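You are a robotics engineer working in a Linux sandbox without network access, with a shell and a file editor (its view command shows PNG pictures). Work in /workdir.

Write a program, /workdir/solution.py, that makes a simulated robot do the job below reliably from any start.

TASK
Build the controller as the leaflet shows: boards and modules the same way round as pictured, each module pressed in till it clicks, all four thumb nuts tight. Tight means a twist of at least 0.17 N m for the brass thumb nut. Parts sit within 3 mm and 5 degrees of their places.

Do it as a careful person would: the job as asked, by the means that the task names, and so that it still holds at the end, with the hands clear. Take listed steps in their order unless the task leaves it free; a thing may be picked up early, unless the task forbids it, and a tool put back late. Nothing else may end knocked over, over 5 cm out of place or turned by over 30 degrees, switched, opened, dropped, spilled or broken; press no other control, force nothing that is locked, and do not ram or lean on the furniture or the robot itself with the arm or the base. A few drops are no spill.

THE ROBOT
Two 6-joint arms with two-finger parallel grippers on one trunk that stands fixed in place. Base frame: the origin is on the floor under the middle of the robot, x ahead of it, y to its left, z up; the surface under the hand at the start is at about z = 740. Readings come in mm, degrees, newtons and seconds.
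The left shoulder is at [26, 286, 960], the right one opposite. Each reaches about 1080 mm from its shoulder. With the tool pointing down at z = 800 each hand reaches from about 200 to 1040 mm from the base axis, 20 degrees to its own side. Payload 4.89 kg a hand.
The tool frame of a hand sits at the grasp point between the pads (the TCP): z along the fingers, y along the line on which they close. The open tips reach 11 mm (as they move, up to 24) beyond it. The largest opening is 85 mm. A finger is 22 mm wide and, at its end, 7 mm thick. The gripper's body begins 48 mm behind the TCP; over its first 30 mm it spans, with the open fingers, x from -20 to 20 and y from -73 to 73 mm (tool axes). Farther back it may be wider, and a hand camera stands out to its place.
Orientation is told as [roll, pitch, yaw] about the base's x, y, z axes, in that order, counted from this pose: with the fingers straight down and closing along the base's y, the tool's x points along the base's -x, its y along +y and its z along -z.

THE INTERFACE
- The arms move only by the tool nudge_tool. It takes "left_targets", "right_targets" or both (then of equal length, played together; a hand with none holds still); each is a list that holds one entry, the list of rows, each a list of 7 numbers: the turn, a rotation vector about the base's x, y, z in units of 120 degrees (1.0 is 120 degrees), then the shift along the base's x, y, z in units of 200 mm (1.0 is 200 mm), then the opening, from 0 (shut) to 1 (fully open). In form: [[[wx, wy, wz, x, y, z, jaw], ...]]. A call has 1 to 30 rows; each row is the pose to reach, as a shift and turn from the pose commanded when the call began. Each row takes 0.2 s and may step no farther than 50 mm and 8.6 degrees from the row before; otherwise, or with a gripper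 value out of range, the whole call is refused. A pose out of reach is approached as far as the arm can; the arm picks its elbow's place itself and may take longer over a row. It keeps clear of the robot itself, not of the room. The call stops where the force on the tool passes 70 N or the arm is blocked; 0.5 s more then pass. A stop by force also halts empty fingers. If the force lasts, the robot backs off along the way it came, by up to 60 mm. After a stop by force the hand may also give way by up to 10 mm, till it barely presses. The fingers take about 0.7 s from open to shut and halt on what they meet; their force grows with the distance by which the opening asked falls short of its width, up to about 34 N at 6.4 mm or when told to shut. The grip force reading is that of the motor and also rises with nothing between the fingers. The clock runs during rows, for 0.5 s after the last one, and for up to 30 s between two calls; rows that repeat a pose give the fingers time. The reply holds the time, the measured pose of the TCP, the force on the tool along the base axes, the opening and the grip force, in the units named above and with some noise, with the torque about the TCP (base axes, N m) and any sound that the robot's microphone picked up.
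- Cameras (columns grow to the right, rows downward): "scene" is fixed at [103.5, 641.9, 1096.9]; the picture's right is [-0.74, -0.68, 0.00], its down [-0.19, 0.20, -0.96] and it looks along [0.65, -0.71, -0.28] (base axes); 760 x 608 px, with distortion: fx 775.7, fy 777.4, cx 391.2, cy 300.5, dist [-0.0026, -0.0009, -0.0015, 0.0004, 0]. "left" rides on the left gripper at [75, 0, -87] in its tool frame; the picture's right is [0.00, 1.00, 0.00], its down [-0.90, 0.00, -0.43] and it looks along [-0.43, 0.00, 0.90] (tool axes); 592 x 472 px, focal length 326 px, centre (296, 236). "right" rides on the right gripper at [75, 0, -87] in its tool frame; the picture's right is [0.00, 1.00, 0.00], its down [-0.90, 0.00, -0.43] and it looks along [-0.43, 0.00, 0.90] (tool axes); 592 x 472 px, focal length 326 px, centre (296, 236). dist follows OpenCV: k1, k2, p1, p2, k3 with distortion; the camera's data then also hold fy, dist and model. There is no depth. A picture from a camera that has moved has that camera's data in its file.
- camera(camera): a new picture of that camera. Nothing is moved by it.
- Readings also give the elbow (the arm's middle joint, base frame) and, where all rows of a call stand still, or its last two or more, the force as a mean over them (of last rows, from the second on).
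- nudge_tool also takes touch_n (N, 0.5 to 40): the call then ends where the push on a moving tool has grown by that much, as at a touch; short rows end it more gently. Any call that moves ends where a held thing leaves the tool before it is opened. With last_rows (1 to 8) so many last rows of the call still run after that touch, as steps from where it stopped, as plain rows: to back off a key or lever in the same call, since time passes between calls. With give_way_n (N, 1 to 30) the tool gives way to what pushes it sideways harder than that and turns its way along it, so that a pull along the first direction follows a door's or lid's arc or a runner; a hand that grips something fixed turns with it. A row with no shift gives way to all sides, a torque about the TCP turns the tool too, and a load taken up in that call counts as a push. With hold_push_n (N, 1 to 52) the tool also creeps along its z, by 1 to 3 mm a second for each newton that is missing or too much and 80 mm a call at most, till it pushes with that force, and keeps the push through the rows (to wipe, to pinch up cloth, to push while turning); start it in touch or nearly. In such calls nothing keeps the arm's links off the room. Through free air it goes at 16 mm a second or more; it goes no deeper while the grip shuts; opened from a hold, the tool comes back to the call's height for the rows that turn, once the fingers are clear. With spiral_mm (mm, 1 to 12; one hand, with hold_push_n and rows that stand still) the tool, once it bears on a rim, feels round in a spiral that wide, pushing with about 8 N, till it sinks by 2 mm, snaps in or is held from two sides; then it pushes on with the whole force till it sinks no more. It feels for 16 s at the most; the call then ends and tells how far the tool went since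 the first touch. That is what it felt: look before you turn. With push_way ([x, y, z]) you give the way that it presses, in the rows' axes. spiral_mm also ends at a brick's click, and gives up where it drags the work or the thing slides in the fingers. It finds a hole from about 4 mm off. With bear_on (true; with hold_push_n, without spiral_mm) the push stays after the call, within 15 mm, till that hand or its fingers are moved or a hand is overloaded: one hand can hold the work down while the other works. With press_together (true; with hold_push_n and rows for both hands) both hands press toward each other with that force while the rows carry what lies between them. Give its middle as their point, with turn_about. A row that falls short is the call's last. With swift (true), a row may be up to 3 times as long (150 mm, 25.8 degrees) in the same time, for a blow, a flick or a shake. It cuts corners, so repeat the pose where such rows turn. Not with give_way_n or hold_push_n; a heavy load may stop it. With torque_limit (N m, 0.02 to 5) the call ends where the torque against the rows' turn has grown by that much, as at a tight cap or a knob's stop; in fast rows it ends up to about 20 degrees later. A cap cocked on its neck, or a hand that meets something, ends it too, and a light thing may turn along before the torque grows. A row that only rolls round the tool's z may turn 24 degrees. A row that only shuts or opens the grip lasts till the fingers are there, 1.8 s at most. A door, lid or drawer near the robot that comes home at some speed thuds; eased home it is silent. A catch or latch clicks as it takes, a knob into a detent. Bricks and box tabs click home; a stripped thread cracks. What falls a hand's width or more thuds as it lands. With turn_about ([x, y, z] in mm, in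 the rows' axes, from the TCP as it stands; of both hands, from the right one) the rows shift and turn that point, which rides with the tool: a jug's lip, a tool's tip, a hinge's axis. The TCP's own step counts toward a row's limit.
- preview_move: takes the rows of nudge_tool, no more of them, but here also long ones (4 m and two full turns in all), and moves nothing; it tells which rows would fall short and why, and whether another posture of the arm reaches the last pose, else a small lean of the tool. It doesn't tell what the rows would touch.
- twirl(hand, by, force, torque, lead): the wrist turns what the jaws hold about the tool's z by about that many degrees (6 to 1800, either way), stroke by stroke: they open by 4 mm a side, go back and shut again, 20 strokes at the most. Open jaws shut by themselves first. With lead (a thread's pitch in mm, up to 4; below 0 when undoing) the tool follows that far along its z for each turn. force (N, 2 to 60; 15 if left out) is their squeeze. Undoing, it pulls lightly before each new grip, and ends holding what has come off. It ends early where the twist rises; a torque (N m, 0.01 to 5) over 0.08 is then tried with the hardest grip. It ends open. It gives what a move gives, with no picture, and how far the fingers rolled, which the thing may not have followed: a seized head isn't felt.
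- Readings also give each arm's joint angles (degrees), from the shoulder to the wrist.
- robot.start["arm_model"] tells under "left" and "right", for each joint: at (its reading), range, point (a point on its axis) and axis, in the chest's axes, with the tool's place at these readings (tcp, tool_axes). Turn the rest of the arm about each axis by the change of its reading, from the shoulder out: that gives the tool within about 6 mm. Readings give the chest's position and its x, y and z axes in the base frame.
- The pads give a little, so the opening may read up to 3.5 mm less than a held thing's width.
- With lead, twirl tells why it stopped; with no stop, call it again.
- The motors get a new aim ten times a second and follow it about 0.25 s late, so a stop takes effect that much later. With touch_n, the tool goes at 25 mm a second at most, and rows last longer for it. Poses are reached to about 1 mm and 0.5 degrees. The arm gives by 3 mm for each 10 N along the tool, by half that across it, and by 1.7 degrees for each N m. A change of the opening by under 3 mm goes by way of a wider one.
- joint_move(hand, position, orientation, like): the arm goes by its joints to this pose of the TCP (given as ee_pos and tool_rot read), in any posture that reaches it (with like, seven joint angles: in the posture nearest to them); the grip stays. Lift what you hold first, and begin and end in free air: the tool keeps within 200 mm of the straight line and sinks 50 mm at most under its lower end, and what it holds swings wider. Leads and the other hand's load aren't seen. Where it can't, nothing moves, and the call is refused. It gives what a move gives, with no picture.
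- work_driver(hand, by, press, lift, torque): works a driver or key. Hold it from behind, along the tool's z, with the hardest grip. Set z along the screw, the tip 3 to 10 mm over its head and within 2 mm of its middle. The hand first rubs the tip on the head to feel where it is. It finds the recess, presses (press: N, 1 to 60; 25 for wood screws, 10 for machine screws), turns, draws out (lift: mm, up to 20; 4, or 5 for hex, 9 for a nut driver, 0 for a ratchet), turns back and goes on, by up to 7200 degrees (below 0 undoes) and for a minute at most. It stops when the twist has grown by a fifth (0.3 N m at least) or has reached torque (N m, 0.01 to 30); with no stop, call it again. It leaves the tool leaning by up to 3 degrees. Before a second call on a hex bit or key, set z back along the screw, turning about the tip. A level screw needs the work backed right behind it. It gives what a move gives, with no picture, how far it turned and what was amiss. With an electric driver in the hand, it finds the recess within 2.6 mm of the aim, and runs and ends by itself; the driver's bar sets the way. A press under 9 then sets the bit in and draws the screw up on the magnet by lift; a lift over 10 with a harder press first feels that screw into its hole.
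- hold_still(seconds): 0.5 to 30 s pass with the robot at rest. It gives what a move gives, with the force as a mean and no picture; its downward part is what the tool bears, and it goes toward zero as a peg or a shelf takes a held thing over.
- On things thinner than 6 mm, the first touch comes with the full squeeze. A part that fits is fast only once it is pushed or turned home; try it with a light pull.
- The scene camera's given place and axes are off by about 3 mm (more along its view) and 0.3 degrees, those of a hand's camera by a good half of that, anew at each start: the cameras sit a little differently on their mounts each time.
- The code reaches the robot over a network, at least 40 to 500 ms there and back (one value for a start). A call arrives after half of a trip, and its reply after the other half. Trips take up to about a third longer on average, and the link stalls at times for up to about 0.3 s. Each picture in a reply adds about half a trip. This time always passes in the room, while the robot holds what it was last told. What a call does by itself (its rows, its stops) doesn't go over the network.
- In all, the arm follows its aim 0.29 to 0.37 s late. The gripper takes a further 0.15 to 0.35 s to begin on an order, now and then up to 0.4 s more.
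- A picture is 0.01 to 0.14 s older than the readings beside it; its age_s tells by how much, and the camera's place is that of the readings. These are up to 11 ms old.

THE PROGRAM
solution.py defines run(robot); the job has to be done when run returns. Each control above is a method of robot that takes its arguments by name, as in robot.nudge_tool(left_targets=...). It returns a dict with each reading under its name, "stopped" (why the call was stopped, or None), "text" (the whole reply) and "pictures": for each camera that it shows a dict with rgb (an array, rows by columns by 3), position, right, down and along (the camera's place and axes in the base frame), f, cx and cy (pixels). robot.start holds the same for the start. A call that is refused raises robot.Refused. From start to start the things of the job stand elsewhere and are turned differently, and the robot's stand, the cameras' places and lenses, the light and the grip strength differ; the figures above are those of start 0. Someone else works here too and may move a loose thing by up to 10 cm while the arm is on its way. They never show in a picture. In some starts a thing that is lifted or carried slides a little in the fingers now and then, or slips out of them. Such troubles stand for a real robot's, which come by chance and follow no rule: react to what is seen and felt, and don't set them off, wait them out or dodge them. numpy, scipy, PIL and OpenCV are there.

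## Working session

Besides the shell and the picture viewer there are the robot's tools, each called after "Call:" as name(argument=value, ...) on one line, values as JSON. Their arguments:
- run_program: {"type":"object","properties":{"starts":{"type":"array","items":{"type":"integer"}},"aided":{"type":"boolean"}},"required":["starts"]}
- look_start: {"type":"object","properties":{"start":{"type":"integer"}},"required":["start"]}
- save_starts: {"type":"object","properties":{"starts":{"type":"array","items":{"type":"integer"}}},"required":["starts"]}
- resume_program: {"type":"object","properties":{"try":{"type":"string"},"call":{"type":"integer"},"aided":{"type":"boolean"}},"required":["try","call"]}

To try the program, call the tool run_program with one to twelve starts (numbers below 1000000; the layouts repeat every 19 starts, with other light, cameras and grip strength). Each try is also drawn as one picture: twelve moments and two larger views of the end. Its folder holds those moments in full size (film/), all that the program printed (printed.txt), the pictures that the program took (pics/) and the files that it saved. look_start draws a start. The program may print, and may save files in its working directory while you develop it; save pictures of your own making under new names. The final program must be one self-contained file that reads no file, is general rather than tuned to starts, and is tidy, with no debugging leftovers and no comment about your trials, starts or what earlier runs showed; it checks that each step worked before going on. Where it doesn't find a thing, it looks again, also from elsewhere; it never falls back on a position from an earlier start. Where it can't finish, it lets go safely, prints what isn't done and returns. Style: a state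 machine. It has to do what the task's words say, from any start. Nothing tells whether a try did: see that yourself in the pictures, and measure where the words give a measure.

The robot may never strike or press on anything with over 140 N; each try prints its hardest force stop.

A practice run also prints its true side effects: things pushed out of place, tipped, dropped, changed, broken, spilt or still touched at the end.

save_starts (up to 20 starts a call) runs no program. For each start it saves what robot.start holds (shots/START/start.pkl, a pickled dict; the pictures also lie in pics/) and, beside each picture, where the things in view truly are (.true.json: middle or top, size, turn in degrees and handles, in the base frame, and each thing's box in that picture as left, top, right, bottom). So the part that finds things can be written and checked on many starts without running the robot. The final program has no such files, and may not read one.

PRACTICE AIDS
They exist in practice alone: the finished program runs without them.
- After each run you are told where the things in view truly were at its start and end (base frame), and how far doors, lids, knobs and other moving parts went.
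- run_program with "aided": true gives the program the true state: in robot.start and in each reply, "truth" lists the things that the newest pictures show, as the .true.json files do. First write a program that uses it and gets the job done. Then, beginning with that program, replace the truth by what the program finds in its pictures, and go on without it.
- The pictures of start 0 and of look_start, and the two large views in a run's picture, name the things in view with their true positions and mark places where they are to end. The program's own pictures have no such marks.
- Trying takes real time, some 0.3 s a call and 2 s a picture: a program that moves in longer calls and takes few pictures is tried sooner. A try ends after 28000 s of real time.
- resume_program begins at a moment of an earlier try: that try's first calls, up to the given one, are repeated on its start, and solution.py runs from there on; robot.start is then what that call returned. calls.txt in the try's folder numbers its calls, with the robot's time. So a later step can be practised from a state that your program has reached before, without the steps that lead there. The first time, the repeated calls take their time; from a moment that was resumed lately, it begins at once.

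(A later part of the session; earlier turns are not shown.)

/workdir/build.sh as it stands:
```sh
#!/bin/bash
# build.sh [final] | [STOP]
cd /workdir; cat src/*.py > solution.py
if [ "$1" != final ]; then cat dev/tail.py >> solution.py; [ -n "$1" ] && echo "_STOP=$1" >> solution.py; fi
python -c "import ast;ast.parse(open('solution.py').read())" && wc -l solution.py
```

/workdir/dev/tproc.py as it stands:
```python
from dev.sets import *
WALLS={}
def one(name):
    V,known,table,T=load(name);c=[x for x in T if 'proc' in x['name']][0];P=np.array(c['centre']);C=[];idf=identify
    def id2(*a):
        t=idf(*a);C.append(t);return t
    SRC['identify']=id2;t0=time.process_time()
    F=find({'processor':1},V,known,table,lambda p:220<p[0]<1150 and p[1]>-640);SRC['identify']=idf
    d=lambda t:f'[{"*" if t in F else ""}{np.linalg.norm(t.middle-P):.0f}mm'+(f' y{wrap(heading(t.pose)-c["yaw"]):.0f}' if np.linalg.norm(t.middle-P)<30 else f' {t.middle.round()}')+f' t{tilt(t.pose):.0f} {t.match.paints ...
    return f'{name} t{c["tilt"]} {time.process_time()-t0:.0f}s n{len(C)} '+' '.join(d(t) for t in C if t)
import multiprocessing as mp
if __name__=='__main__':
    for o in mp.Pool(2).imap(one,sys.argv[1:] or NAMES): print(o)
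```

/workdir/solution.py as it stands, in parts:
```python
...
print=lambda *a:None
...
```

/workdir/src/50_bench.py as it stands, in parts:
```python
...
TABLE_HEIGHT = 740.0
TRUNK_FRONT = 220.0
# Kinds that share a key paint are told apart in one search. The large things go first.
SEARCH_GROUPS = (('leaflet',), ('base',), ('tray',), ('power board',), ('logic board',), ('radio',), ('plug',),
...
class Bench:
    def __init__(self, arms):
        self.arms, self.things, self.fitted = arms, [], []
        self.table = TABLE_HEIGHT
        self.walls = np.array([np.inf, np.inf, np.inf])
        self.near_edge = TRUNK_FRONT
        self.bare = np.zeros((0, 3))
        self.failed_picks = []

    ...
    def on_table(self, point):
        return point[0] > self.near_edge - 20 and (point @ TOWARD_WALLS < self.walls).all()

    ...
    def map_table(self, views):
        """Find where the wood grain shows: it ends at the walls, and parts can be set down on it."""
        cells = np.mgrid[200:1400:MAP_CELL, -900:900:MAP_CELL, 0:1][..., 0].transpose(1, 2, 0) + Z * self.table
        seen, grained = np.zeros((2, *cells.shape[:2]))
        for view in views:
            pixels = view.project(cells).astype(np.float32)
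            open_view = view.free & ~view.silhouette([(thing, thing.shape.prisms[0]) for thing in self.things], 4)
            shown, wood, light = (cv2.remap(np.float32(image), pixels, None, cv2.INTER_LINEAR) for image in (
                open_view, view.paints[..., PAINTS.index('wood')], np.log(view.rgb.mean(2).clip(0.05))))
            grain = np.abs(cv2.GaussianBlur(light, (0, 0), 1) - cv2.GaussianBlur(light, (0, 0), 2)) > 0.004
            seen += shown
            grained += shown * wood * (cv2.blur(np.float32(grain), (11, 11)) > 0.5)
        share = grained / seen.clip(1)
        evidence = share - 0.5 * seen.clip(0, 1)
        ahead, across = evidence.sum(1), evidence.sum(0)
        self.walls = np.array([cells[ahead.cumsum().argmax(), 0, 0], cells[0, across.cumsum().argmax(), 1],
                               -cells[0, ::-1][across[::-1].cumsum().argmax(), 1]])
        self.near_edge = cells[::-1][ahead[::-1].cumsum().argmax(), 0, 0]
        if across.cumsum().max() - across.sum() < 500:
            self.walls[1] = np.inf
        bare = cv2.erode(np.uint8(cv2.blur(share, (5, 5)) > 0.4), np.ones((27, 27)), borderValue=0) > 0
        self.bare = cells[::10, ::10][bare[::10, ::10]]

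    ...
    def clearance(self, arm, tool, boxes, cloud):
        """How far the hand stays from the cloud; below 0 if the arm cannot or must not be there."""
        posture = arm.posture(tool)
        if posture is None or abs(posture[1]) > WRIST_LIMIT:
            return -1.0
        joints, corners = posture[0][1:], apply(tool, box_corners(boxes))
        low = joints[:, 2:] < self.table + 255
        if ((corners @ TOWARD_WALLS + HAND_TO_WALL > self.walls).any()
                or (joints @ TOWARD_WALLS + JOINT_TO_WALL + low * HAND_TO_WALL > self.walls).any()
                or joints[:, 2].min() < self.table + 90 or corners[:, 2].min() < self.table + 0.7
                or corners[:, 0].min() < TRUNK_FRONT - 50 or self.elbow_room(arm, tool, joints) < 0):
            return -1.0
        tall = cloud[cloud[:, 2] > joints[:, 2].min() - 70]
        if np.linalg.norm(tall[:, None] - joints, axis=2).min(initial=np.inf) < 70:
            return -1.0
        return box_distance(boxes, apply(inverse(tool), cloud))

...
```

View /workdir/v/edge.png

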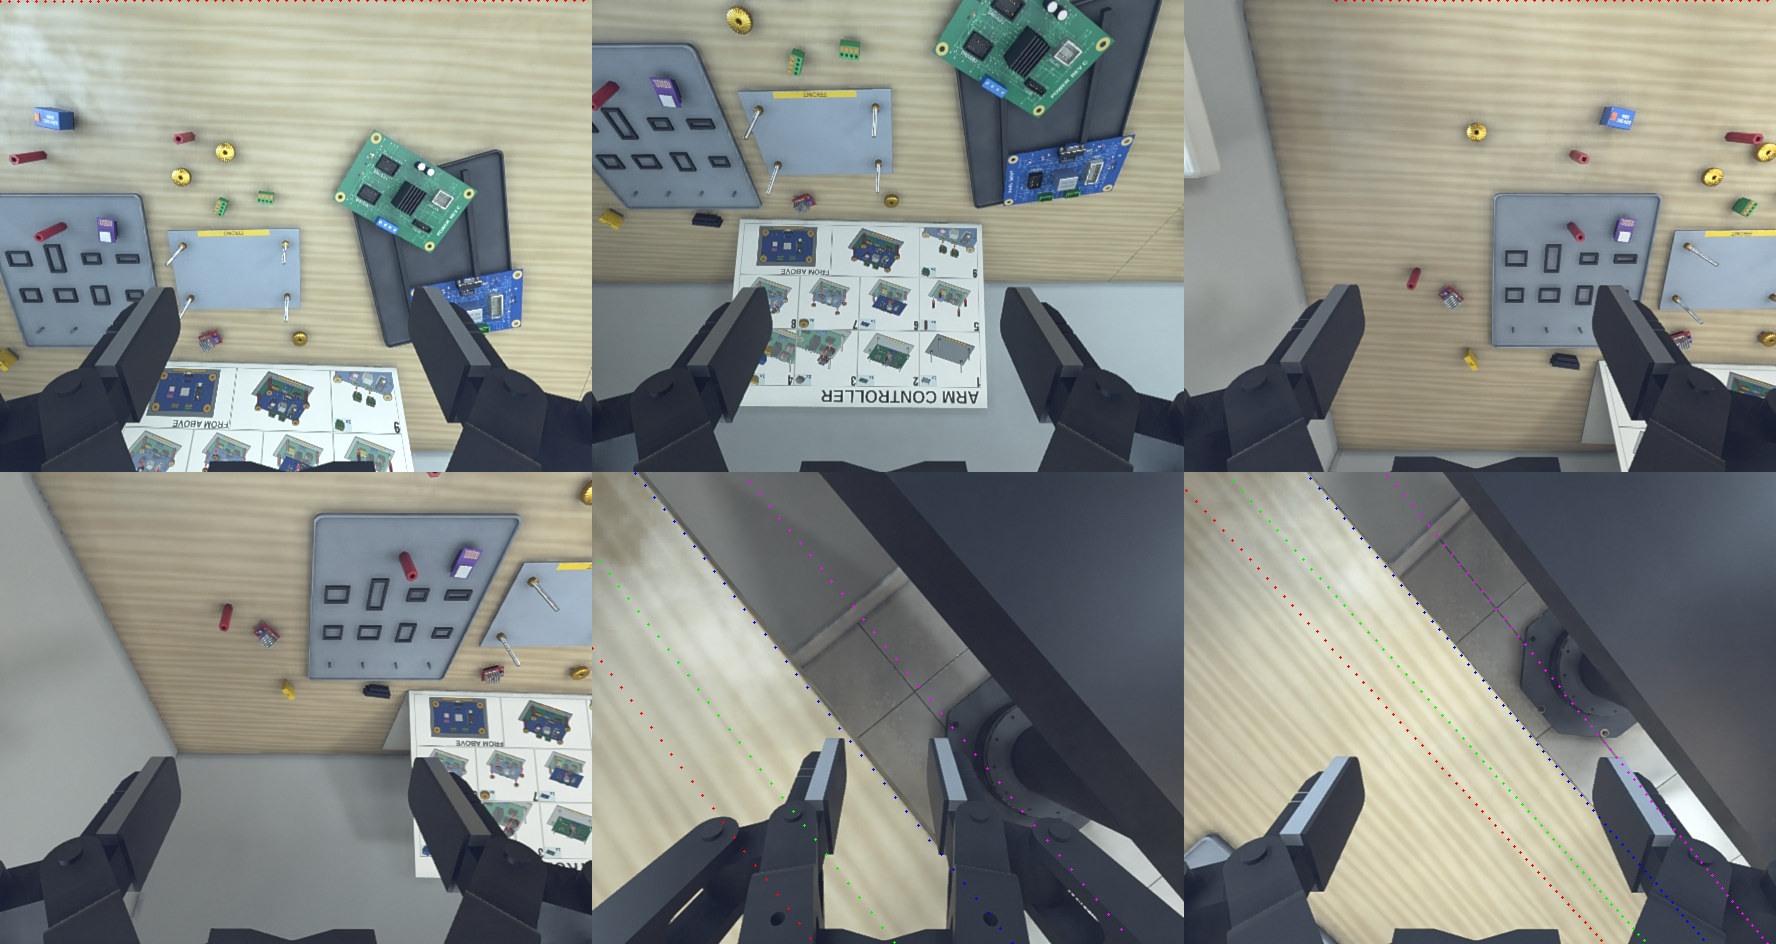

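```bash
cd /workdir && export OMP_NUM_THREADS=1 && python - <<'E'
from dev.ed import *
sub('50',"""        self.near_edge = TRUNK_FRONT
""","")
sub('50',"""        return point[0] > self.near_edge - 20 and""","""        return point[0] > TABLE_EDGE and""")
sub('50',"""        self.near_edge = cells[::-1][ahead[::-1].cumsum().argmax(), 0, 0]
""","")
sub('50',"TRUNK_FRONT = 220.0\n","TABLE_EDGE = 255.0\nTRUNK_FRONT = 170.0\n")
sub('50',"TRUNK_FRONT - 50 or","TRUNK_FRONT or")
E
grep -n "TRUNK_FRONT\|TABLE_EDGE\|near_edge" src/*.py dev/tail.py; sed -i 's/220<p\[0\]/255<p[0]/' dev/tproc.py; time python -m dev.tproc
```

```text
src/50_bench.py:6:TABLE_EDGE = 255.0
src/50_bench.py:7:TRUNK_FRONT = 170.0
src/50_bench.py:50:        return point[0] > TABLE_EDGE and (point @ TOWARD_WALLS < self.walls).all()
src/50_bench.py:145:                or corners[:, 0].min() < TRUNK_FRONT or self.elbow_room(arm, tool, joints) < 0):
L1 t0 2s n3 [*3mm y-1 t2 0.85,0.87,l2.6 q0.74]
L2 t0 2s n2 [*2mm y0 t2 0.85,0.77,l3.0 q0.65]
L3 t0 3s n3 [*1mm y-1 t1 0.83,0.90,l2.0 q0.75]
L4 t0 1s n2 [*1mm y0 t1 0.80,0.80,l2.2 q0.65]
L5 t0 1s n2 [*2mm y-1 t0 0.87,0.87,l2.2 q0.76]
L6 t0 0s n1 [*1mm y0 t1 0.84,0.83,l2.9 q0.70]
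L7 t0 3s n3 [*2mm y0 t0 0.89,0.88,l2.8 q0.78]
L8 t0 1s n2 [*1mm y1 t5 0.76,0.78,l3.0 q0.59]
L10 t0 2s n3 [*2mm y-0 t1 0.86,0.81,l2.6 q0.70]
L12 t0 2s n3 [*1mm y0 t0 0.78,0.83,l2.9 q0.65]
L13 t0 0s n1 [*1mm y-0 t0 0.84,0.86,l2.2 q0.73]
L14 t0 3s n4 [*1mm y-0 t2 0.80,0.85,l2.7 q0.68]
L15 t0 1s n2 [*2mm y-0 t2 0.91,0.86,l3.0 q0.78]
L16 t5 3s n3 [*1mm y1 t2 0.88,0.85,l2.4 q0.75]
L17 t87 1s n1 [*3mm y19 t85 0.88,0.66,l2.2 q0.59]
L18 t0 11s n13 [*1mm y0 t2 0.66,0.73,l2.7 q0.48]
011_start0 t0 0s n1 [*1mm y-0 t1 0.76,0.77,l1.9 q0.58]
011_start1 t0 3s n4 [*1mm y-0 t2 0.84,0.86,l2.9 q0.73]
011_start17 t87 24s n28 [*1mm y8 t85 0.64,0.76,l2.3 q0.49] [1mm y8 t85 0.64,0.76,l2.3 q0.49]
011_start2 t0 4s n5 [*2mm y0 t0 0.75,0.82,l3.0 q0.62]
011_start3 t0 1s n2 [*2mm y-0 t1 0.85,0.89,l3.0 q0.76]
011_start4 t0 2s n3 [546mm [839. 257. 755.] t173 0.92,0.64,l2.0 q0.32] [*1mm y0 t1 0.82,0.85,l2.0 q0.70]
011_start6 t0 4s n4 [*1mm y0 t2 0.82,0.85,l2.0 q0.70]
011_start8 t0 7s n8 [2mm y0 t1 0.76,0.69,l2.6 q0.52] [2mm y-0 t2 0.72,0.75,l2.6 q0.54] [*2mm y0 t1 0.78,0.73,l2.6 q0.57]
012_start0 t0 0s n1 [*1mm y0 t3 0.76,0.77,l2.0 q0.59]
012_start17 t87 24s n30 [2mm y-2 t86 0.66,0.74,l2.3 q0.49] [*1mm y-2 t87 0.64,0.77,l3.0 q0.50]
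012_start4 t0 1s n2 [*1mm y0 t2 0.83,0.85,l2.0 q0.71]
012_start8 t0 25s n26 [2mm y0 t2 0.69,0.50,l2.5 q0.35] [*1mm y0 t1 0.76,0.68,l2.5 q0.52] [227mm [893. -80. 751.] t64 0.74,0.45,l1.0 q0.29]
drop0 t62 1s n1 [*1mm y-1 t64 0.84,0.79,l1.8 q0.66]
real	1m19.789s
user	2m31.813s
sys	0m1.401s
```

```bash
cd /workdir && ./build.sh final && cp solution.py dev/final_v2.py && awk 'length>120' solution.py | wc -l; python -m pyflakes solution.py 2>&1 | head; grep -n -i "truth\|open(\|pickle\|debug\|trial\|imwrite\|TODO" solution.py; python - <<'E'
import ast,re,collections
s=open('/workdir/solution.py').read();t=ast.parse(s)
names=[n.name for n in ast.walk(t) if isinstance(n,(ast.FunctionDef,ast.ClassDef))]+[x.id for n in t.body if isinstance(n,ast.Assign) for x in ast.walk(n.targets[0]) if isinstance(x,ast.Name)]
print([n for n in names if len(re.findall(r'\b'+n+r'\b',s))<2])
E
```

```text
1776 solution.py
0
python3.13: No module named pyflakes
[]
```

Call:
run_program(starts=[3000,3001,3002,3003,3004,3005,3006,3007,3008,3009,3010,3011])

```text
start 3000: the program ran to its end; ended at 1587 s after 674 calls; force stops 0; side effects: none; picture: runs/020_start3000/film.png
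truly, at the start (base frame, mm): controller base middle [668.0, 33.0, 775.0], turned -89.0 degrees; power board middle [553.0, 260.0, 770.0], turned 61.0 degrees; logic board middle [722.0, 372.0, 765.0], turned -78.0 degrees; long red spacer middle [503.0, -209.0, 763.0], turned -115.0 degrees; long red spacer middle [599.0, -204.0, 767.0], turned -138.0 degrees; long red spacer middle [481.0, -14.0, 763.0], turned -110.0 degrees; long red spacer middle [671.0, -422.0, 763.0], turned -79.0 degrees; motor driver module middle [785.0, -15.0, 753.0], turned -67.0 degrees; motor driver module middle [709.0, -372.0, 753.0], turned 42.0 degrees; plug-in relay middle [459.0, -167.0, 758.0], turned -102.0 degrees; blade fuse middle [818.0, -343.0, 754.0], turned 29.0 degrees; processor module middle [829.0, -192.0, 749.0], turned -10.0 degrees; radio module middle [600.0, -136.0, 754.0], turned 83.0 degrees; terminal plug middle [569.0, 20.0, 752.0], turned -24.0 degrees; terminal plug middle [556.0, 80.0, 752.0], turned -98.0 degrees; brass thumb nut middle [785.0, 125.0, 746.0], turned -170.0 degrees
truly, at the end (base frame, mm): controller base middle [669.0, 34.0, 775.0], turned -88.0 degrees; power board middle [668.0, 35.0, 771.0], turned -88.0 degrees; logic board middle [666.0, 35.0, 814.0], turned -88.0 degrees; long red spacer middle [629.0, -38.0, 780.0], turned -88.0 degrees; long red spacer middle [708.0, 108.0, 780.0], turned -30.0 degrees; long red spacer middle [713.0, -36.0, 780.0], turned -149.0 degrees; long red spacer middle [625.0, 105.0, 780.0], turned -82.0 degrees; motor driver module middle [646.0, 77.0, 772.0], turned -88.0 degrees; plug-in relay middle [689.0, -7.0, 777.0], turned -88.0 degrees; blade fuse middle [647.0, -8.0, 773.0], turned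 -88.0 degrees; processor module middle [667.0, 74.0, 817.0], turned -88.0 degrees; radio module middle [672.0, -4.0, 816.0], turned -88.0 degrees; terminal plug middle [707.0, 17.0, 819.0], turned -88.0 degrees; terminal plug middle [706.0, 55.0, 819.0], turned -88.0 degrees; brass thumb nut middle [709.0, 108.0, 811.0], turned -84.0 degrees; brass thumb nut middle [625.0, 105.0, 811.0], turned 108.0 degrees
Setback in approach: the nut is no longer where it was
The controller is built.

start 3001: the program ran to its end; ended at 1776 s after 701 calls; force stops 0; side effects: none; picture: runs/020_start3001/film.png
truly, at the start (base frame, mm): controller base middle [706.0, -3.0, 775.0], turned -95.0 degrees; power board middle [617.0, 308.0, 770.0], turned 138.0 degrees; logic board middle [778.0, 259.0, 765.0], turned -92.0 degrees; long red spacer middle [817.0, -352.0, 767.0], turned 139.0 degrees; long red spacer middle [534.0, -63.0, 763.0], turned -166.0 degrees; long red spacer middle [514.0, 1.0, 763.0], turned 148.0 degrees; long red spacer middle [847.0, -2.0, 763.0], turned -73.0 degrees; motor driver module middle [922.0, -309.0, 753.0], turned -65.0 degrees; motor driver module middle [900.0, -383.0, 753.0], turned 84.0 degrees; plug-in relay middle [655.0, -437.0, 758.0], turned 178.0 degrees; blade fuse middle [598.0, -23.0, 754.0], turned 164.0 degrees; processor module middle [637.0, -315.0, 754.0], turned -156.0 degrees; radio module middle [785.0, -314.0, 754.0], turned 75.0 degrees; terminal plug middle [684.0, -179.0, 756.0], turned 83.0 degrees; terminal plug middle [596.0, 51.0, 752.0], turned 31.0 degrees; brass thumb nut middle [758.0, -424.0, 746.0], turned 171.0 degrees
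truly, at the end (base frame, mm): controller base middle [699.0, -4.0, 775.0], turned -96.0 degrees; power board middle [699.0, -4.0, 771.0], turned -96.0 degrees; logic board middle [696.0, -4.0, 814.0], turned -96.0 degrees; long red spacer middle [666.0, 72.0, 780.0], turned 141.0 degrees; long red spacer middle [650.0, -72.0, 780.0], turned -131.0 degrees; motor driver module middle [683.0, 40.0, 772.0], turned -96.0 degrees; blade fuse middle [671.0, -44.0, 773.0], turned -96.0 degrees; processor module middle [702.0, 34.0, 817.0], turned -96.0 degrees; radio module middle [696.0, -44.0, 816.0], turned -96.0 degrees; terminal plug middle [738.0, 10.0, 819.0], turned -96.0 degrees; terminal plug middle [734.0, -28.0, 819.0], turned -96.0 degrees; brass thumb nut middle [649.0, -71.0, 811.0], turned -87.0 degrees; brass thumb nut middle [749.0, 63.0, 811.0], turned 43.0 degrees; brass thumb nut middle [733.0, -80.0, 811.0], turned 70.0 degrees; brass thumb nut middle [665.0, 72.0, 811.0], turned 56.0 degrees
Setback in approach: the nut is no longer where it was
Setback in approach: the nut is no longer where it was
The controller is built.

start 3002: the program ran to its end; ended at 1448 s after 619 calls; force stops 0; side effects: none; picture: runs/020_start3002/film.png
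truly, at the start (base frame, mm): controller base middle [668.0, 40.0, 775.0], turned -90.0 degrees; power board middle [502.0, 158.0, 756.0], turned -67.0 degrees; logic board middle [742.0, 298.0, 765.0], turned -90.0 degrees; long red spacer middle [488.0, -163.0, 763.0], turned 134.0 degrees; long red spacer middle [766.0, -390.0, 763.0], turned 168.0 degrees; long red spacer middle [737.0, -138.0, 767.0], turned -17.0 degrees; long red spacer middle [652.0, -74.0, 763.0], turned 26.0 degrees; motor driver module middle [652.0, -379.0, 753.0], turned 147.0 degrees; motor driver module middle [888.0, -289.0, 753.0], turned 116.0 degrees; plug-in relay middle [884.0, -227.0, 758.0], turned 25.0 degrees; blade fuse middle [603.0, -133.0, 758.0], turned 29.0 degrees; processor module middle [467.0, -40.0, 750.0], turned 51.0 degrees; radio module middle [778.0, -105.0, 754.0], turned -80.0 degrees; terminal plug middle [792.0, 115.0, 752.0], turned 30.0 degrees; terminal plug middle [797.0, 3.0, 752.0], turned -171.0 degrees; brass thumb nut middle [554.0, -353.0, 746.0], turned -163.0 degrees
truly, at the end (base frame, mm): controller base middle [668.0, 40.0, 775.0], turned -90.0 degrees; power board middle [669.0, 41.0, 771.0], turned -90.0 degrees; logic board middle [666.0, 40.0, 814.0], turned -90.0 degrees; long red spacer middle [626.0, -32.0, 780.0], turned -148.0 degrees; motor driver module middle [648.0, 83.0, 772.0], turned -90.0 degrees; plug-in relay middle [688.0, -2.0, 777.0], turned -91.0 degrees; blade fuse middle [646.0, -2.0, 773.0], turned -90.0 degrees; processor module middle [668.0, 79.0, 817.0], turned -90.0 degrees; radio module middle [671.0, 1.0, 816.0], turned -90.0 degrees; terminal plug middle [707.0, 21.0, 819.0], turned -90.0 degrees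; terminal plug middle [707.0, 59.0, 819.0], turned -90.0 degrees; brass thumb nut middle [626.0, -32.0, 811.0], turned -76.0 degrees; brass thumb nut middle [710.0, 112.0, 811.0], turned 98.0 degrees; brass thumb nut middle [710.0, -32.0, 811.0], turned -176.0 degrees; brass thumb nut middle [626.0, 112.0, 811.0], turned -88.0 degrees; board tray middle [679.0, 298.0, 747.0], turned -90.0 degrees
The controller is built.

start 3003: the program ran to its end; ended at 1438 s after 660 calls; force stops 0; side effects: none; picture: runs/020_start3003/film.png
truly, at the start (base frame, mm): controller base middle [600.0, 37.0, 775.0], turned -19.0 degrees; power board middle [490.0, 283.0, 765.0], turned -45.0 degrees; logic board middle [714.0, 277.0, 765.0], turned -93.0 degrees; long red spacer middle [632.0, -132.0, 767.0], turned -6.0 degrees; long red spacer middle [525.0, -348.0, 763.0], turned -156.0 degrees; long red spacer middle [847.0, -196.0, 763.0], turned -163.0 degrees; long red spacer middle [686.0, -272.0, 767.0], turned 63.0 degrees; motor driver module middle [526.0, -151.0, 753.0], turned 160.0 degrees; motor driver module middle [862.0, -242.0, 753.0], turned -38.0 degrees; plug-in relay middle [843.0, -345.0, 758.0], turned -16.0 degrees; blade fuse middle [669.0, -103.0, 758.0], turned -143.0 degrees; processor module middle [741.0, 92.0, 750.0], turned 167.0 degrees; radio module middle [507.0, -89.0, 750.0], turned -60.0 degrees; terminal plug middle [624.0, -350.0, 752.0], turned 160.0 degrees; terminal plug middle [770.0, -188.0, 756.0], turned 144.0 degrees; brass thumb nut middle [568.0, -356.0, 746.0], turned 155.0 degrees
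truly, at the end (base frame, mm): controller base middle [597.0, 35.0, 775.0], turned -20.0 degrees; power board middle [597.0, 35.0, 771.0], turned -20.0 degrees; logic board middle [597.0, 32.0, 814.0], turned -20.0 degrees; long red spacer middle [650.0, -29.0, 780.0], turned -142.0 degrees; long red spacer middle [515.0, 20.0, 780.0], turned 157.0 degrees; motor driver module middle [550.0, 30.0, 772.0], turned -20.0 degrees; blade fuse middle [629.0, -2.0, 773.0], turned -20.0 degrees; processor module middle [561.0, 48.0, 817.0], turned -20.0 degrees; radio module middle [635.0, 24.0, 816.0], turned -20.0 degrees; terminal plug middle [593.0, 77.0, 819.0], turned -20.0 degrees; terminal plug middle [629.0, 64.0, 819.0], turned -20.0 degrees; brass thumb nut middle [679.0, 50.0, 811.0], turned -131.0 degrees; brass thumb nut middle [515.0, 21.0, 811.0], turned 79.0 degrees; brass thumb nut middle [544.0, 100.0, 811.0], turned 145.0 degrees; brass thumb nut middle [650.0, -29.0, 811.0], turned -43.0 degrees; board tray middle [651.0, 281.0, 747.0], turned -93.0 degrees
Setback in approach: the driver is no longer where it was
Setback in carry: stopped in row 9 (right hand): the held thing left the tool; the commanded pose is now the measured one
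Setback in carry: stopped in row 1 (right hand): the held thing left the tool; the commanded pose is now the measured one
The controller is built.

start 3004: the program ran to its end; ended at 1936 s after 782 calls; force stops 0; side effects: none; picture: runs/020_start3004/film.png
truly, at the start (base frame, mm): controller base middle [698.0, 39.0, 775.0], turned -132.0 degrees; power board middle [553.0, 312.0, 768.0], turned -58.0 degrees; logic board middle [750.0, 273.0, 765.0], turned -88.0 degrees; long red spacer middle [546.0, -130.0, 763.0], turned -130.0 degrees; long red spacer middle [863.0, -282.0, 763.0], turned 176.0 degrees; long red spacer middle [610.0, -414.0, 763.0], turned 146.0 degrees; long red spacer middle [737.0, -171.0, 767.0], turned -168.0 degrees; motor driver module middle [737.0, -224.0, 757.0], turned 61.0 degrees; motor driver module middle [474.0, -194.0, 753.0], turned -88.0 degrees; plug-in relay middle [546.0, -31.0, 758.0], turned -88.0 degrees; blade fuse middle [658.0, -94.0, 758.0], turned -179.0 degrees; processor module middle [577.0, -284.0, 754.0], turned -57.0 degrees; radio module middle [504.0, -83.0, 750.0], turned 109.0 degrees; terminal plug middle [679.0, -131.0, 756.0], turned 94.0 degrees; terminal plug middle [594.0, -231.0, 756.0], turned -135.0 degrees; brass thumb nut middle [493.0, -7.0, 746.0], turned 82.0 degrees
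truly, at the end (base frame, mm): controller base middle [697.0, 42.0, 775.0], turned -131.0 degrees; power board middle [697.0, 41.0, 771.0], turned -130.0 degrees; logic board middle [695.0, 44.0, 814.0], turned -131.0 degrees; long red spacer middle [618.0, 15.0, 780.0], turned -129.0 degrees; long red spacer middle [712.0, 123.0, 780.0], turned -116.0 degrees; long red spacer middle [682.0, -40.0, 780.0], turned 165.0 degrees; long red spacer middle [775.0, 69.0, 780.0], turned 166.0 degrees; plug-in relay middle [684.0, -4.0, 777.0], turned -131.0 degrees; blade fuse middle [652.0, 24.0, 773.0], turned -130.0 degrees; processor module middle [722.0, 72.0, 817.0], turned -130.0 degrees; radio module middle [673.0, 11.0, 816.0], turned -131.0 degrees; terminal plug middle [714.0, 3.0, 819.0], turned -130.0 degrees; terminal plug middle [739.0, 32.0, 819.0], turned -131.0 degrees; brass thumb nut middle [712.0, 124.0, 811.0], turned 175.0 degrees; brass thumb nut middle [681.0, -40.0, 811.0], turned -16.0 degrees; brass thumb nut middle [618.0, 14.0, 811.0], turned -62.0 degrees
Setback in approach: the driver is no longer where it was
Setback in grasp: the fingers met something on their way down
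Setback in check: the fuse is not at its place
Setback in approach: no hand can get at the fuse
Setback in approach: no hand can get at the fuse
Setback in approach: no hand can get at the fuse
Setback in approach: no hand can get at the fuse
Setback in approach: no hand can get at the fuse
Setback in approach: no hand can get at the fuse
Setback in approach: the fuse is no longer where it was
Setback in approach: no hand can get at the fuse
Setback in approach: the fuse lies otherwise than it seemed
Setback in approach: the spacer lies otherwise than it seemed
The controller is built.

start 3005: the program ran to its end; ended at 1636 s after 642 calls; force stops 0; side effects: none; picture: runs/020_start3005/film.png
truly, at the start (base frame, mm): controller base middle [618.0, -10.0, 775.0], turned -90.0 degrees; power board middle [517.0, 305.0, 770.0], turned -106.0 degrees; logic board middle [682.0, 236.0, 765.0], turned -98.0 degrees; long red spacer middle [515.0, 57.0, 763.0], turned -38.0 degrees; long red spacer middle [580.0, -370.0, 763.0], turned -121.0 degrees; long red spacer middle [757.0, -74.0, 763.0], turned 43.0 degrees; long red spacer middle [398.0, -365.0, 763.0], turned -173.0 degrees; motor driver module middle [827.0, -341.0, 753.0], turned 96.0 degrees; motor driver module middle [681.0, -273.0, 757.0], turned -120.0 degrees; plug-in relay middle [345.0, -216.0, 758.0], turned -49.0 degrees; blade fuse middle [735.0, 50.0, 754.0], turned 81.0 degrees; processor module middle [628.0, -424.0, 750.0], turned 40.0 degrees; radio module middle [715.0, -356.0, 754.0], turned -44.0 degrees; terminal plug middle [797.0, -394.0, 752.0], turned -176.0 degrees; terminal plug middle [428.0, -308.0, 752.0], turned -136.0 degrees; brass thumb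 nut middle [518.0, -84.0, 746.0], turned 54.0 degrees
truly, at the end (base frame, mm): controller base middle [616.0, -7.0, 775.0], turned -89.0 degrees; power board middle [617.0, -6.0, 771.0], turned -89.0 degrees; logic board middle [613.0, -7.0, 814.0], turned -89.0 degrees; long red spacer middle [657.0, 66.0, 780.0], turned -26.0 degrees; long red spacer middle [659.0, -78.0, 780.0], turned -148.0 degrees; long red spacer middle [576.0, -79.0, 780.0], turned 91.0 degrees; long red spacer middle [574.0, 65.0, 780.0], turned -150.0 degrees; motor driver module middle [595.0, 35.0, 772.0], turned -89.0 degrees; motor driver module middle [637.0, 36.0, 772.0], turned -90.0 degrees; blade fuse middle [594.0, -49.0, 773.0], turned -89.0 degrees; processor module middle [614.0, 32.0, 817.0], turned -89.0 degrees; radio module middle [619.0, -46.0, 816.0], turned -89.0 degrees; terminal plug middle [654.0, -25.0, 819.0], turned -89.0 degrees; terminal plug middle [654.0, 13.0, 819.0], turned -89.0 degrees; brass thumb nut middle [575.0, -80.0, 811.0], turned 139.0 degrees; brass thumb nut middle [659.0, -79.0, 811.0], turned -16.0 degrees
The controller is built.

start 3006: the program ran to its end; ended at 1690 s after 713 calls; force stops 0; side effects: none; picture: runs/020_start3006/film.png
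truly, at the start (base frame, mm): controller base middle [768.0, 40.0, 775.0], turned -90.0 degrees; power board middle [653.0, 286.0, 769.0], turned -155.0 degrees; logic board middle [823.0, 345.0, 765.0], turned -75.0 degrees; long red spacer middle [934.0, -204.0, 746.0], turned -94.0 degrees; long red spacer middle [654.0, 36.0, 763.0], turned -62.0 degrees; long red spacer middle [645.0, -316.0, 763.0], turned -110.0 degrees; long red spacer middle [879.0, 35.0, 763.0], turned 95.0 degrees; motor driver module middle [615.0, -226.0, 753.0], turned 158.0 degrees; motor driver module middle [656.0, -376.0, 753.0], turned -61.0 degrees; plug-in relay middle [561.0, -152.0, 758.0], turned -70.0 degrees; blade fuse middle [1031.0, -181.0, 754.0], turned 45.0 degrees; processor module middle [1026.0, -256.0, 750.0], turned 112.0 degrees; radio module middle [894.0, 85.0, 750.0], turned 130.0 degrees; terminal plug middle [637.0, -16.0, 752.0], turned -71.0 degrees; terminal plug middle [724.0, -189.0, 756.0], turned 107.0 degrees; brass thumb nut middle [515.0, -160.0, 746.0], turned -24.0 degrees
truly, at the end (base frame, mm): controller base middle [765.0, 41.0, 775.0], turned -89.0 degrees; power board middle [765.0, 41.0, 771.0], turned -88.0 degrees; logic board middle [762.0, 41.0, 814.0], turned -88.0 degrees; long red spacer middle [721.0, 113.0, 780.0], turned -32.0 degrees; long red spacer middle [805.0, 114.0, 780.0], turned -94.0 degrees; long red spacer middle [724.0, -31.0, 780.0], turned -78.0 degrees; long red spacer middle [809.0, -29.0, 780.0], turned 72.0 degrees; motor driver module middle [785.0, 84.0, 772.0], turned -88.0 degrees; motor driver module middle [743.0, 83.0, 772.0], turned -89.0 degrees; blade fuse middle [743.0, -2.0, 773.0],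 turned -88.0 degrees; processor module middle [763.0, 80.0, 817.0], turned -88.0 degrees; radio module middle [768.0, 3.0, 816.0], turned -88.0 degrees; terminal plug middle [803.0, 24.0, 819.0], turned -88.0 degrees; terminal plug middle [802.0, 62.0, 819.0], turned -88.0 degrees; brass thumb nut middle [805.0, 114.0, 811.0], turned 68.0 degrees; brass thumb nut middle [725.0, -32.0, 811.0], turned -171.0 degrees
Setback in approach: the spacer lies otherwise than it seemed
The controller is built.

start 3007: the program ran to its end; ended at 1810 s after 703 calls; force stops 0; side effects: none; picture: runs/020_start3007/film.png
truly, at the start (base frame, mm): controller base middle [768.0, 40.0, 775.0], turned -90.0 degrees; power board middle [649.0, 274.0, 768.0], turned -127.0 degrees; logic board middle [817.0, 330.0, 764.0], turned -83.0 degrees; long red spacer middle [625.0, -197.0, 746.0], turned -95.0 degrees; long red spacer middle [735.0, -332.0, 763.0], turned -70.0 degrees; long red spacer middle [920.0, -27.0, 763.0], turned -10.0 degrees; long red spacer middle [758.0, -270.0, 767.0], turned 69.0 degrees; motor driver module middle [652.0, -26.0, 753.0], turned -165.0 degrees; motor driver module middle [888.0, 65.0, 753.0], turned -67.0 degrees; plug-in relay middle [857.0, -222.0, 762.0], turned 41.0 degrees; blade fuse middle [611.0, 85.0, 754.0], turned 4.0 degrees; processor module middle [527.0, -120.0, 750.0], turned 93.0 degrees; radio module middle [889.0, -121.0, 754.0], turned 177.0 degrees; terminal plug middle [781.0, -183.0, 756.0], turned 180.0 degrees; terminal plug middle [901.0, 10.0, 752.0], turned -131.0 degrees; brass thumb nut middle [564.0, -26.0, 746.0], turned 150.0 degrees
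truly, at the end (base frame, mm): controller base middle [765.0, 39.0, 775.0], turned -90.0 degrees; power board middle [765.0, 39.0, 771.0], turned -90.0 degrees; logic board middle [762.0, 39.0, 814.0], turned -90.0 degrees; long red spacer middle [722.0, 111.0, 780.0], turned -178.0 degrees; long red spacer middle [807.0, -32.0, 780.0], turned -146.0 degrees; long red spacer middle [723.0, -33.0, 780.0], turned 28.0 degrees; long red spacer middle [806.0, 111.0, 780.0], turned 30.0 degrees; motor driver module middle [743.0, 80.0, 772.0], turned -90.0 degrees; processor module middle [764.0, 78.0, 817.0], turned -90.0 degrees; radio module middle [767.0, 0.0, 816.0], turned -90.0 degrees; terminal plug middle [803.0, 59.0, 819.0], turned -90.0 degrees; terminal plug middle [803.0, 20.0, 819.0], turned -90.0 degrees; brass thumb nut middle [806.0, 111.0, 811.0], turned -113.0 degrees; brass thumb nut middle [807.0, -32.0, 811.0], turned 5.0 degrees; brass thumb nut middle [723.0, -33.0, 811.0], turned 36.0 degrees; brass thumb nut middle [722.0, 111.0, 811.0], turned 5.0 degrees
Setback in approach: the spacer is no longer where it was
Setback in approach: no hand can get at the spacer
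Setback in approach: the spacer is no longer where it was
Setback in carry: stopped in row 8 (left hand): the held thing left the tool; the commanded pose is now the measured one
The controller is built.

start 3008: the program ran to its end; ended at 1736 s after 672 calls; force stops 0; side effects: none; picture: runs/020_start3008/film.png
truly, at the start (base frame, mm): controller base middle [543.0, 84.0, 775.0], turned -178.0 degrees; power board middle [576.0, 292.0, 765.0], turned -156.0 degrees; logic board middle [778.0, 137.0, 759.0], turned -115.0 degrees; long red spacer middle [907.0, -239.0, 763.0], turned -117.0 degrees; long red spacer middle [857.0, -319.0, 763.0], turned -163.0 degrees; long red spacer middle [943.0, -289.0, 763.0], turned 152.0 degrees; long red spacer middle [673.0, 58.0, 763.0], turned -53.0 degrees; motor driver module middle [626.0, -119.0, 757.0], turned -127.0 degrees; motor driver module middle [657.0, -228.0, 757.0], turned -122.0 degrees; plug-in relay middle [939.0, -197.0, 758.0], turned 116.0 degrees; blade fuse middle [509.0, -259.0, 754.0], turned 34.0 degrees; processor module middle [533.0, -302.0, 750.0], turned -84.0 degrees; radio module middle [699.0, -64.0, 750.0], turned -88.0 degrees; terminal plug middle [603.0, -23.0, 752.0], turned 178.0 degrees; terminal plug middle [726.0, -195.0, 756.0], turned -54.0 degrees; brass thumb nut middle [806.0, -45.0, 746.0], turned 34.0 degrees
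truly, at the end (base frame, mm): controller base middle [542.0, 82.0, 775.0], turned -178.0 degrees; power board middle [542.0, 82.0, 771.0], turned -178.0 degrees; logic board middle [541.0, 85.0, 814.0], turned -178.0 degrees; long red spacer middle [615.0, 42.0, 780.0], turned -62.0 degrees; motor driver module middle [585.0, 62.0, 772.0], turned -178.0 degrees; motor driver module middle [583.0, 104.0, 772.0], turned -178.0 degrees; blade fuse middle [499.0, 103.0, 773.0], turned -178.0 degrees; processor module middle [580.0, 84.0, 817.0], turned -178.0 degrees; radio module middle [503.0, 79.0, 816.0], turned -178.0 degrees; terminal plug middle [524.0, 43.0, 819.0], turned -178.0 degrees; terminal plug middle [562.0, 44.0, 819.0], turned -178.0 degrees; brass thumb nut middle [468.0, 122.0, 811.0], turned 80.0 degrees; brass thumb nut middle [471.0, 38.0, 811.0], turned -6.0 degrees; brass thumb nut middle [615.0, 43.0, 811.0], turned -38.0 degrees; brass thumb nut middle [612.0, 127.0, 811.0], turned 20.0 degrees
Setback in approach: the nut is no longer where it was
Setback in approach: the nut is no longer where it was
The controller is built.

start 3009: the program ran to its end; ended at 1463 s after 650 calls; force stops 0; side effects: none; picture: runs/020_start3009/film.png
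truly, at the start (base frame, mm): controller base middle [771.0, 31.0, 775.0], turned -94.0 degrees; power board middle [597.0, 361.0, 767.0], turned 38.0 degrees; logic board middle [810.0, 381.0, 763.0], turned 83.0 degrees; long red spacer middle [644.0, -221.0, 763.0], turned 136.0 degrees; long red spacer middle [877.0, -52.0, 763.0], turned -60.0 degrees; long red spacer middle [943.0, -196.0, 763.0], turned 87.0 degrees; long red spacer middle [731.0, -406.0, 763.0], turned 159.0 degrees; motor driver module middle [788.0, -105.0, 757.0], turned -158.0 degrees; motor driver module middle [709.0, -115.0, 757.0], turned 142.0 degrees; plug-in relay middle [1010.0, -257.0, 758.0], turned 161.0 degrees; blade fuse middle [610.0, 138.0, 754.0], turned -104.0 degrees; processor module middle [960.0, -341.0, 750.0], turned 130.0 degrees; radio module middle [616.0, 23.0, 750.0], turned -84.0 degrees; terminal plug middle [810.0, -408.0, 752.0], turned -94.0 degrees; terminal plug middle [880.0, 113.0, 752.0], turned -3.0 degrees; brass thumb nut middle [668.0, 9.0, 746.0], turned 156.0 degrees
truly, at the end (base frame, mm): controller base middle [770.0, 29.0, 775.0], turned -93.0 degrees; power board middle [770.0, 29.0, 771.0], turned -93.0 degrees; logic board middle [767.0, 29.0, 814.0], turned -93.0 degrees; long red spacer middle [815.0, 98.0, 780.0], turned 86.0 degrees; long red spacer middle [732.0, 103.0, 780.0], turned 93.0 degrees; motor driver module middle [794.0, 70.0, 772.0], turned -93.0 degrees; motor driver module middle [752.0, 73.0, 772.0], turned -94.0 degrees; processor module middle [771.0, 68.0, 817.0], turned -94.0 degrees; radio module middle [770.0, -10.0, 816.0], turned -93.0 degrees; terminal plug middle [807.0, 7.0, 819.0], turned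 -93.0 degrees; terminal plug middle [809.0, 46.0, 819.0], turned -93.0 degrees; brass thumb nut middle [816.0, 99.0, 811.0], turned -123.0 degrees; brass thumb nut middle [807.0, -45.0, 811.0], turned -28.0 degrees; brass thumb nut middle [723.0, -40.0, 811.0], turned -20.0 degrees; brass thumb nut middle [732.0, 104.0, 811.0], turned 105.0 degrees
Setback in approach: the driver is no longer where it was
Setback in approach: the nut lies otherwise than it seemed
The controller is built.

start 3010: the program ran to its end; ended at 1648 s after 676 calls; force stops 0; side effects: none; picture: runs/020_start3010/film.png
truly, at the start (base frame, mm): controller base middle [604.0, 58.0, 775.0], turned 175.0 degrees; power board middle [498.0, 288.0, 766.0], turned -115.0 degrees; logic board middle [691.0, 296.0, 765.0], turned -177.0 degrees; long red spacer middle [600.0, -155.0, 767.0], turned -151.0 degrees; long red spacer middle [795.0, 106.0, 763.0], turned -166.0 degrees; long red spacer middle [510.0, -168.0, 763.0], turned -39.0 degrees; long red spacer middle [874.0, -356.0, 763.0], turned -140.0 degrees; motor driver module middle [611.0, -388.0, 753.0], turned 179.0 degrees; motor driver module middle [538.0, -47.0, 753.0], turned 121.0 degrees; plug-in relay middle [548.0, -370.0, 758.0], turned -149.0 degrees; blade fuse middle [469.0, -226.0, 754.0], turned -6.0 degrees; processor module middle [757.0, -262.0, 754.0], turned 119.0 degrees; radio module middle [772.0, -59.0, 750.0], turned -98.0 degrees; terminal plug middle [666.0, -129.0, 756.0], turned -75.0 degrees; terminal plug middle [599.0, -114.0, 756.0], turned -34.0 degrees; brass thumb nut middle [811.0, -159.0, 748.0], turned 153.0 degrees
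truly, at the end (base frame, mm): controller base middle [601.0, 60.0, 775.0], turned 176.0 degrees; power board middle [601.0, 60.0, 771.0], turned 176.0 degrees; logic board middle [601.0, 63.0, 814.0], turned 175.0 degrees; long red spacer middle [533.0, 107.0, 780.0], turned -154.0 degrees; long red spacer middle [670.0, 12.0, 780.0], turned 176.0 degrees; long red spacer middle [526.0, 24.0, 780.0], turned -69.0 degrees; motor driver module middle [641.0, 36.0, 772.0], turned 175.0 degrees; plug-in relay middle [556.0, 45.0, 777.0], turned 175.0 degrees; processor module middle [640.0, 58.0, 817.0], turned 175.0 degrees; radio module middle [562.0, 61.0, 816.0], turned 176.0 degrees; terminal plug middle [617.0, 21.0, 819.0], turned 175.0 degrees; terminal plug middle [579.0, 24.0, 819.0], turned 175.0 degrees; brass thumb nut middle [676.0, 96.0, 811.0], turned -89.0 degrees; brass thumb nut middle [670.0, 12.0, 811.0], turned -10.0 degrees; brass thumb nut middle [526.0, 23.0, 811.0], turned -97.0 degrees; brass thumb nut middle [533.0, 107.0, 811.0], turned -147.0 degrees
Setback in grasp: the fingers did not shut on the driver
Setback in approach: the driver is no longer where it was
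The controller is built.

start 3011: the program ran to its end; ended at 1631 s after 645 calls; force stops 0; side effects: none; picture: runs/020_start3011/film.png
truly, at the start (base frame, mm): controller base middle [566.0, 18.0, 775.0], turned -1.0 degrees; power board middle [632.0, 355.0, 770.0], turned -2.0 degrees; logic board middle [785.0, 305.0, 765.0], turned -88.0 degrees; long red spacer middle [505.0, -179.0, 763.0], turned -166.0 degrees; long red spacer middle [722.0, 43.0, 763.0], turned -35.0 degrees; long red spacer middle [823.0, -29.0, 763.0], turned 131.0 degrees; long red spacer middle [481.0, -307.0, 763.0], turned 169.0 degrees; motor driver module middle [732.0, -361.0, 753.0], turned 122.0 degrees; motor driver module middle [804.0, 93.0, 753.0], turned -65.0 degrees; plug-in relay middle [640.0, -365.0, 758.0], turned 152.0 degrees; blade fuse middle [766.0, -63.0, 754.0], turned -120.0 degrees; processor module middle [671.0, -265.0, 754.0], turned -33.0 degrees; radio module middle [847.0, 22.0, 750.0], turned 71.0 degrees; terminal plug middle [803.0, -147.0, 756.0], turned -105.0 degrees; terminal plug middle [550.0, -216.0, 752.0], turned 59.0 degrees; brass thumb nut middle [935.0, -266.0, 746.0], turned 147.0 degrees
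truly, at the end (base frame, mm): controller base middle [567.0, 18.0, 775.0], turned -1.0 degrees; power board middle [567.0, 18.0, 771.0], turned -1.0 degrees; logic board middle [568.0, 15.0, 814.0], turned -1.0 degrees; long red spacer middle [639.0, 59.0, 780.0], turned 180.0 degrees; long red spacer middle [638.0, -25.0, 780.0], turned -64.0 degrees; long red spacer middle [495.0, -23.0, 780.0], turned 179.0 degrees; motor driver module middle [524.0, -3.0, 772.0], turned -1.0 degrees; blade fuse middle [609.0, -6.0, 773.0], turned -1.0 degrees; processor module middle [529.0, 18.0, 817.0], turned -1.0 degrees; radio module middle [607.0, 20.0, 816.0], turned -1.0 degrees; terminal plug middle [588.0, 56.0, 819.0], turned -1.0 degrees; terminal plug middle [550.0, 56.0, 819.0], turned 0.0 degrees; brass thumb nut middle [639.0, -25.0, 811.0], turned -161.0 degrees; brass thumb nut middle [496.0, 61.0, 811.0], turned -66.0 degrees; brass thumb nut middle [640.0, 59.0, 811.0], turned 78.0 degrees; brass thumb nut middle [495.0, -23.0, 811.0], turned 105.0 degrees
Setback in approach: the spacer lies otherwise than it seemed
Setback in grasp: the fingers met something on their way down
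The controller is built.
```

```bash
cd /workdir && ls runs/020_start3004 runs/020_start3004/film && cat dev/fin.py && head -5 runs/020_start3004/calls.txt
```

```text
runs/020_start3004:
calls.txt
film
film.png
pics
printed.txt
solution.py

runs/020_start3004/film:
00_0s.png
01_64s.png
02_102s.png
03_182s.png
04_291s.png
05_405s.png
06_621s.png
07_811s.png
08_1019s.png
09_1305s.png
10_1531s.png
11_1936s.png
import sys,glob,json,numpy as np
def looks(name):
    d=f'/workdir/runs/{name}';L=[l.split() for l in open(d+'/calls.txt')]
    cams=[int(l[0]) for l in L if l[3]=='camera'];F=sorted([f for f in glob.glob(d+'/pics/*.png') if int(f.split('/')[-1].split('_')[0])>0],key=lambda f:int(f.split('/')[-1].split('_')[0]))
    return L,dict(zip(cams,F[-len(cams):]))
if __name__=='__main__':
    L,P=looks(sys.argv[1]);p=0;out=[]
    for l in L:
        n,t=int(l[0]),float(l[1])
        if int(sys.argv[2])<=n<=int(sys.argv[3]):
            if n in P:
                j=json.load(open(P[n][:-3]+'json'));R=np.c_[j['right'],j['down'],j['along']]@np.array([[0,1,0],[-.903,0,-.43],[-.43,0,.903]])
                out.append(f"\n#{n} CAM {P[n].split('/')[-1]} tool {(j['position']-R@[75,0,-87]).round(1)}\n")
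            else: out.append(f"{n}{'T' if l[3]=='twirl' else ''}:{t-p:.1f}")
        p=t
    print(' '.join(out))
1 1.2 s nudge_tool
2 1.6 s camera
3 3.9 s nudge_tool
4 4.2 s camera
5 6.1 s nudge_tool
```

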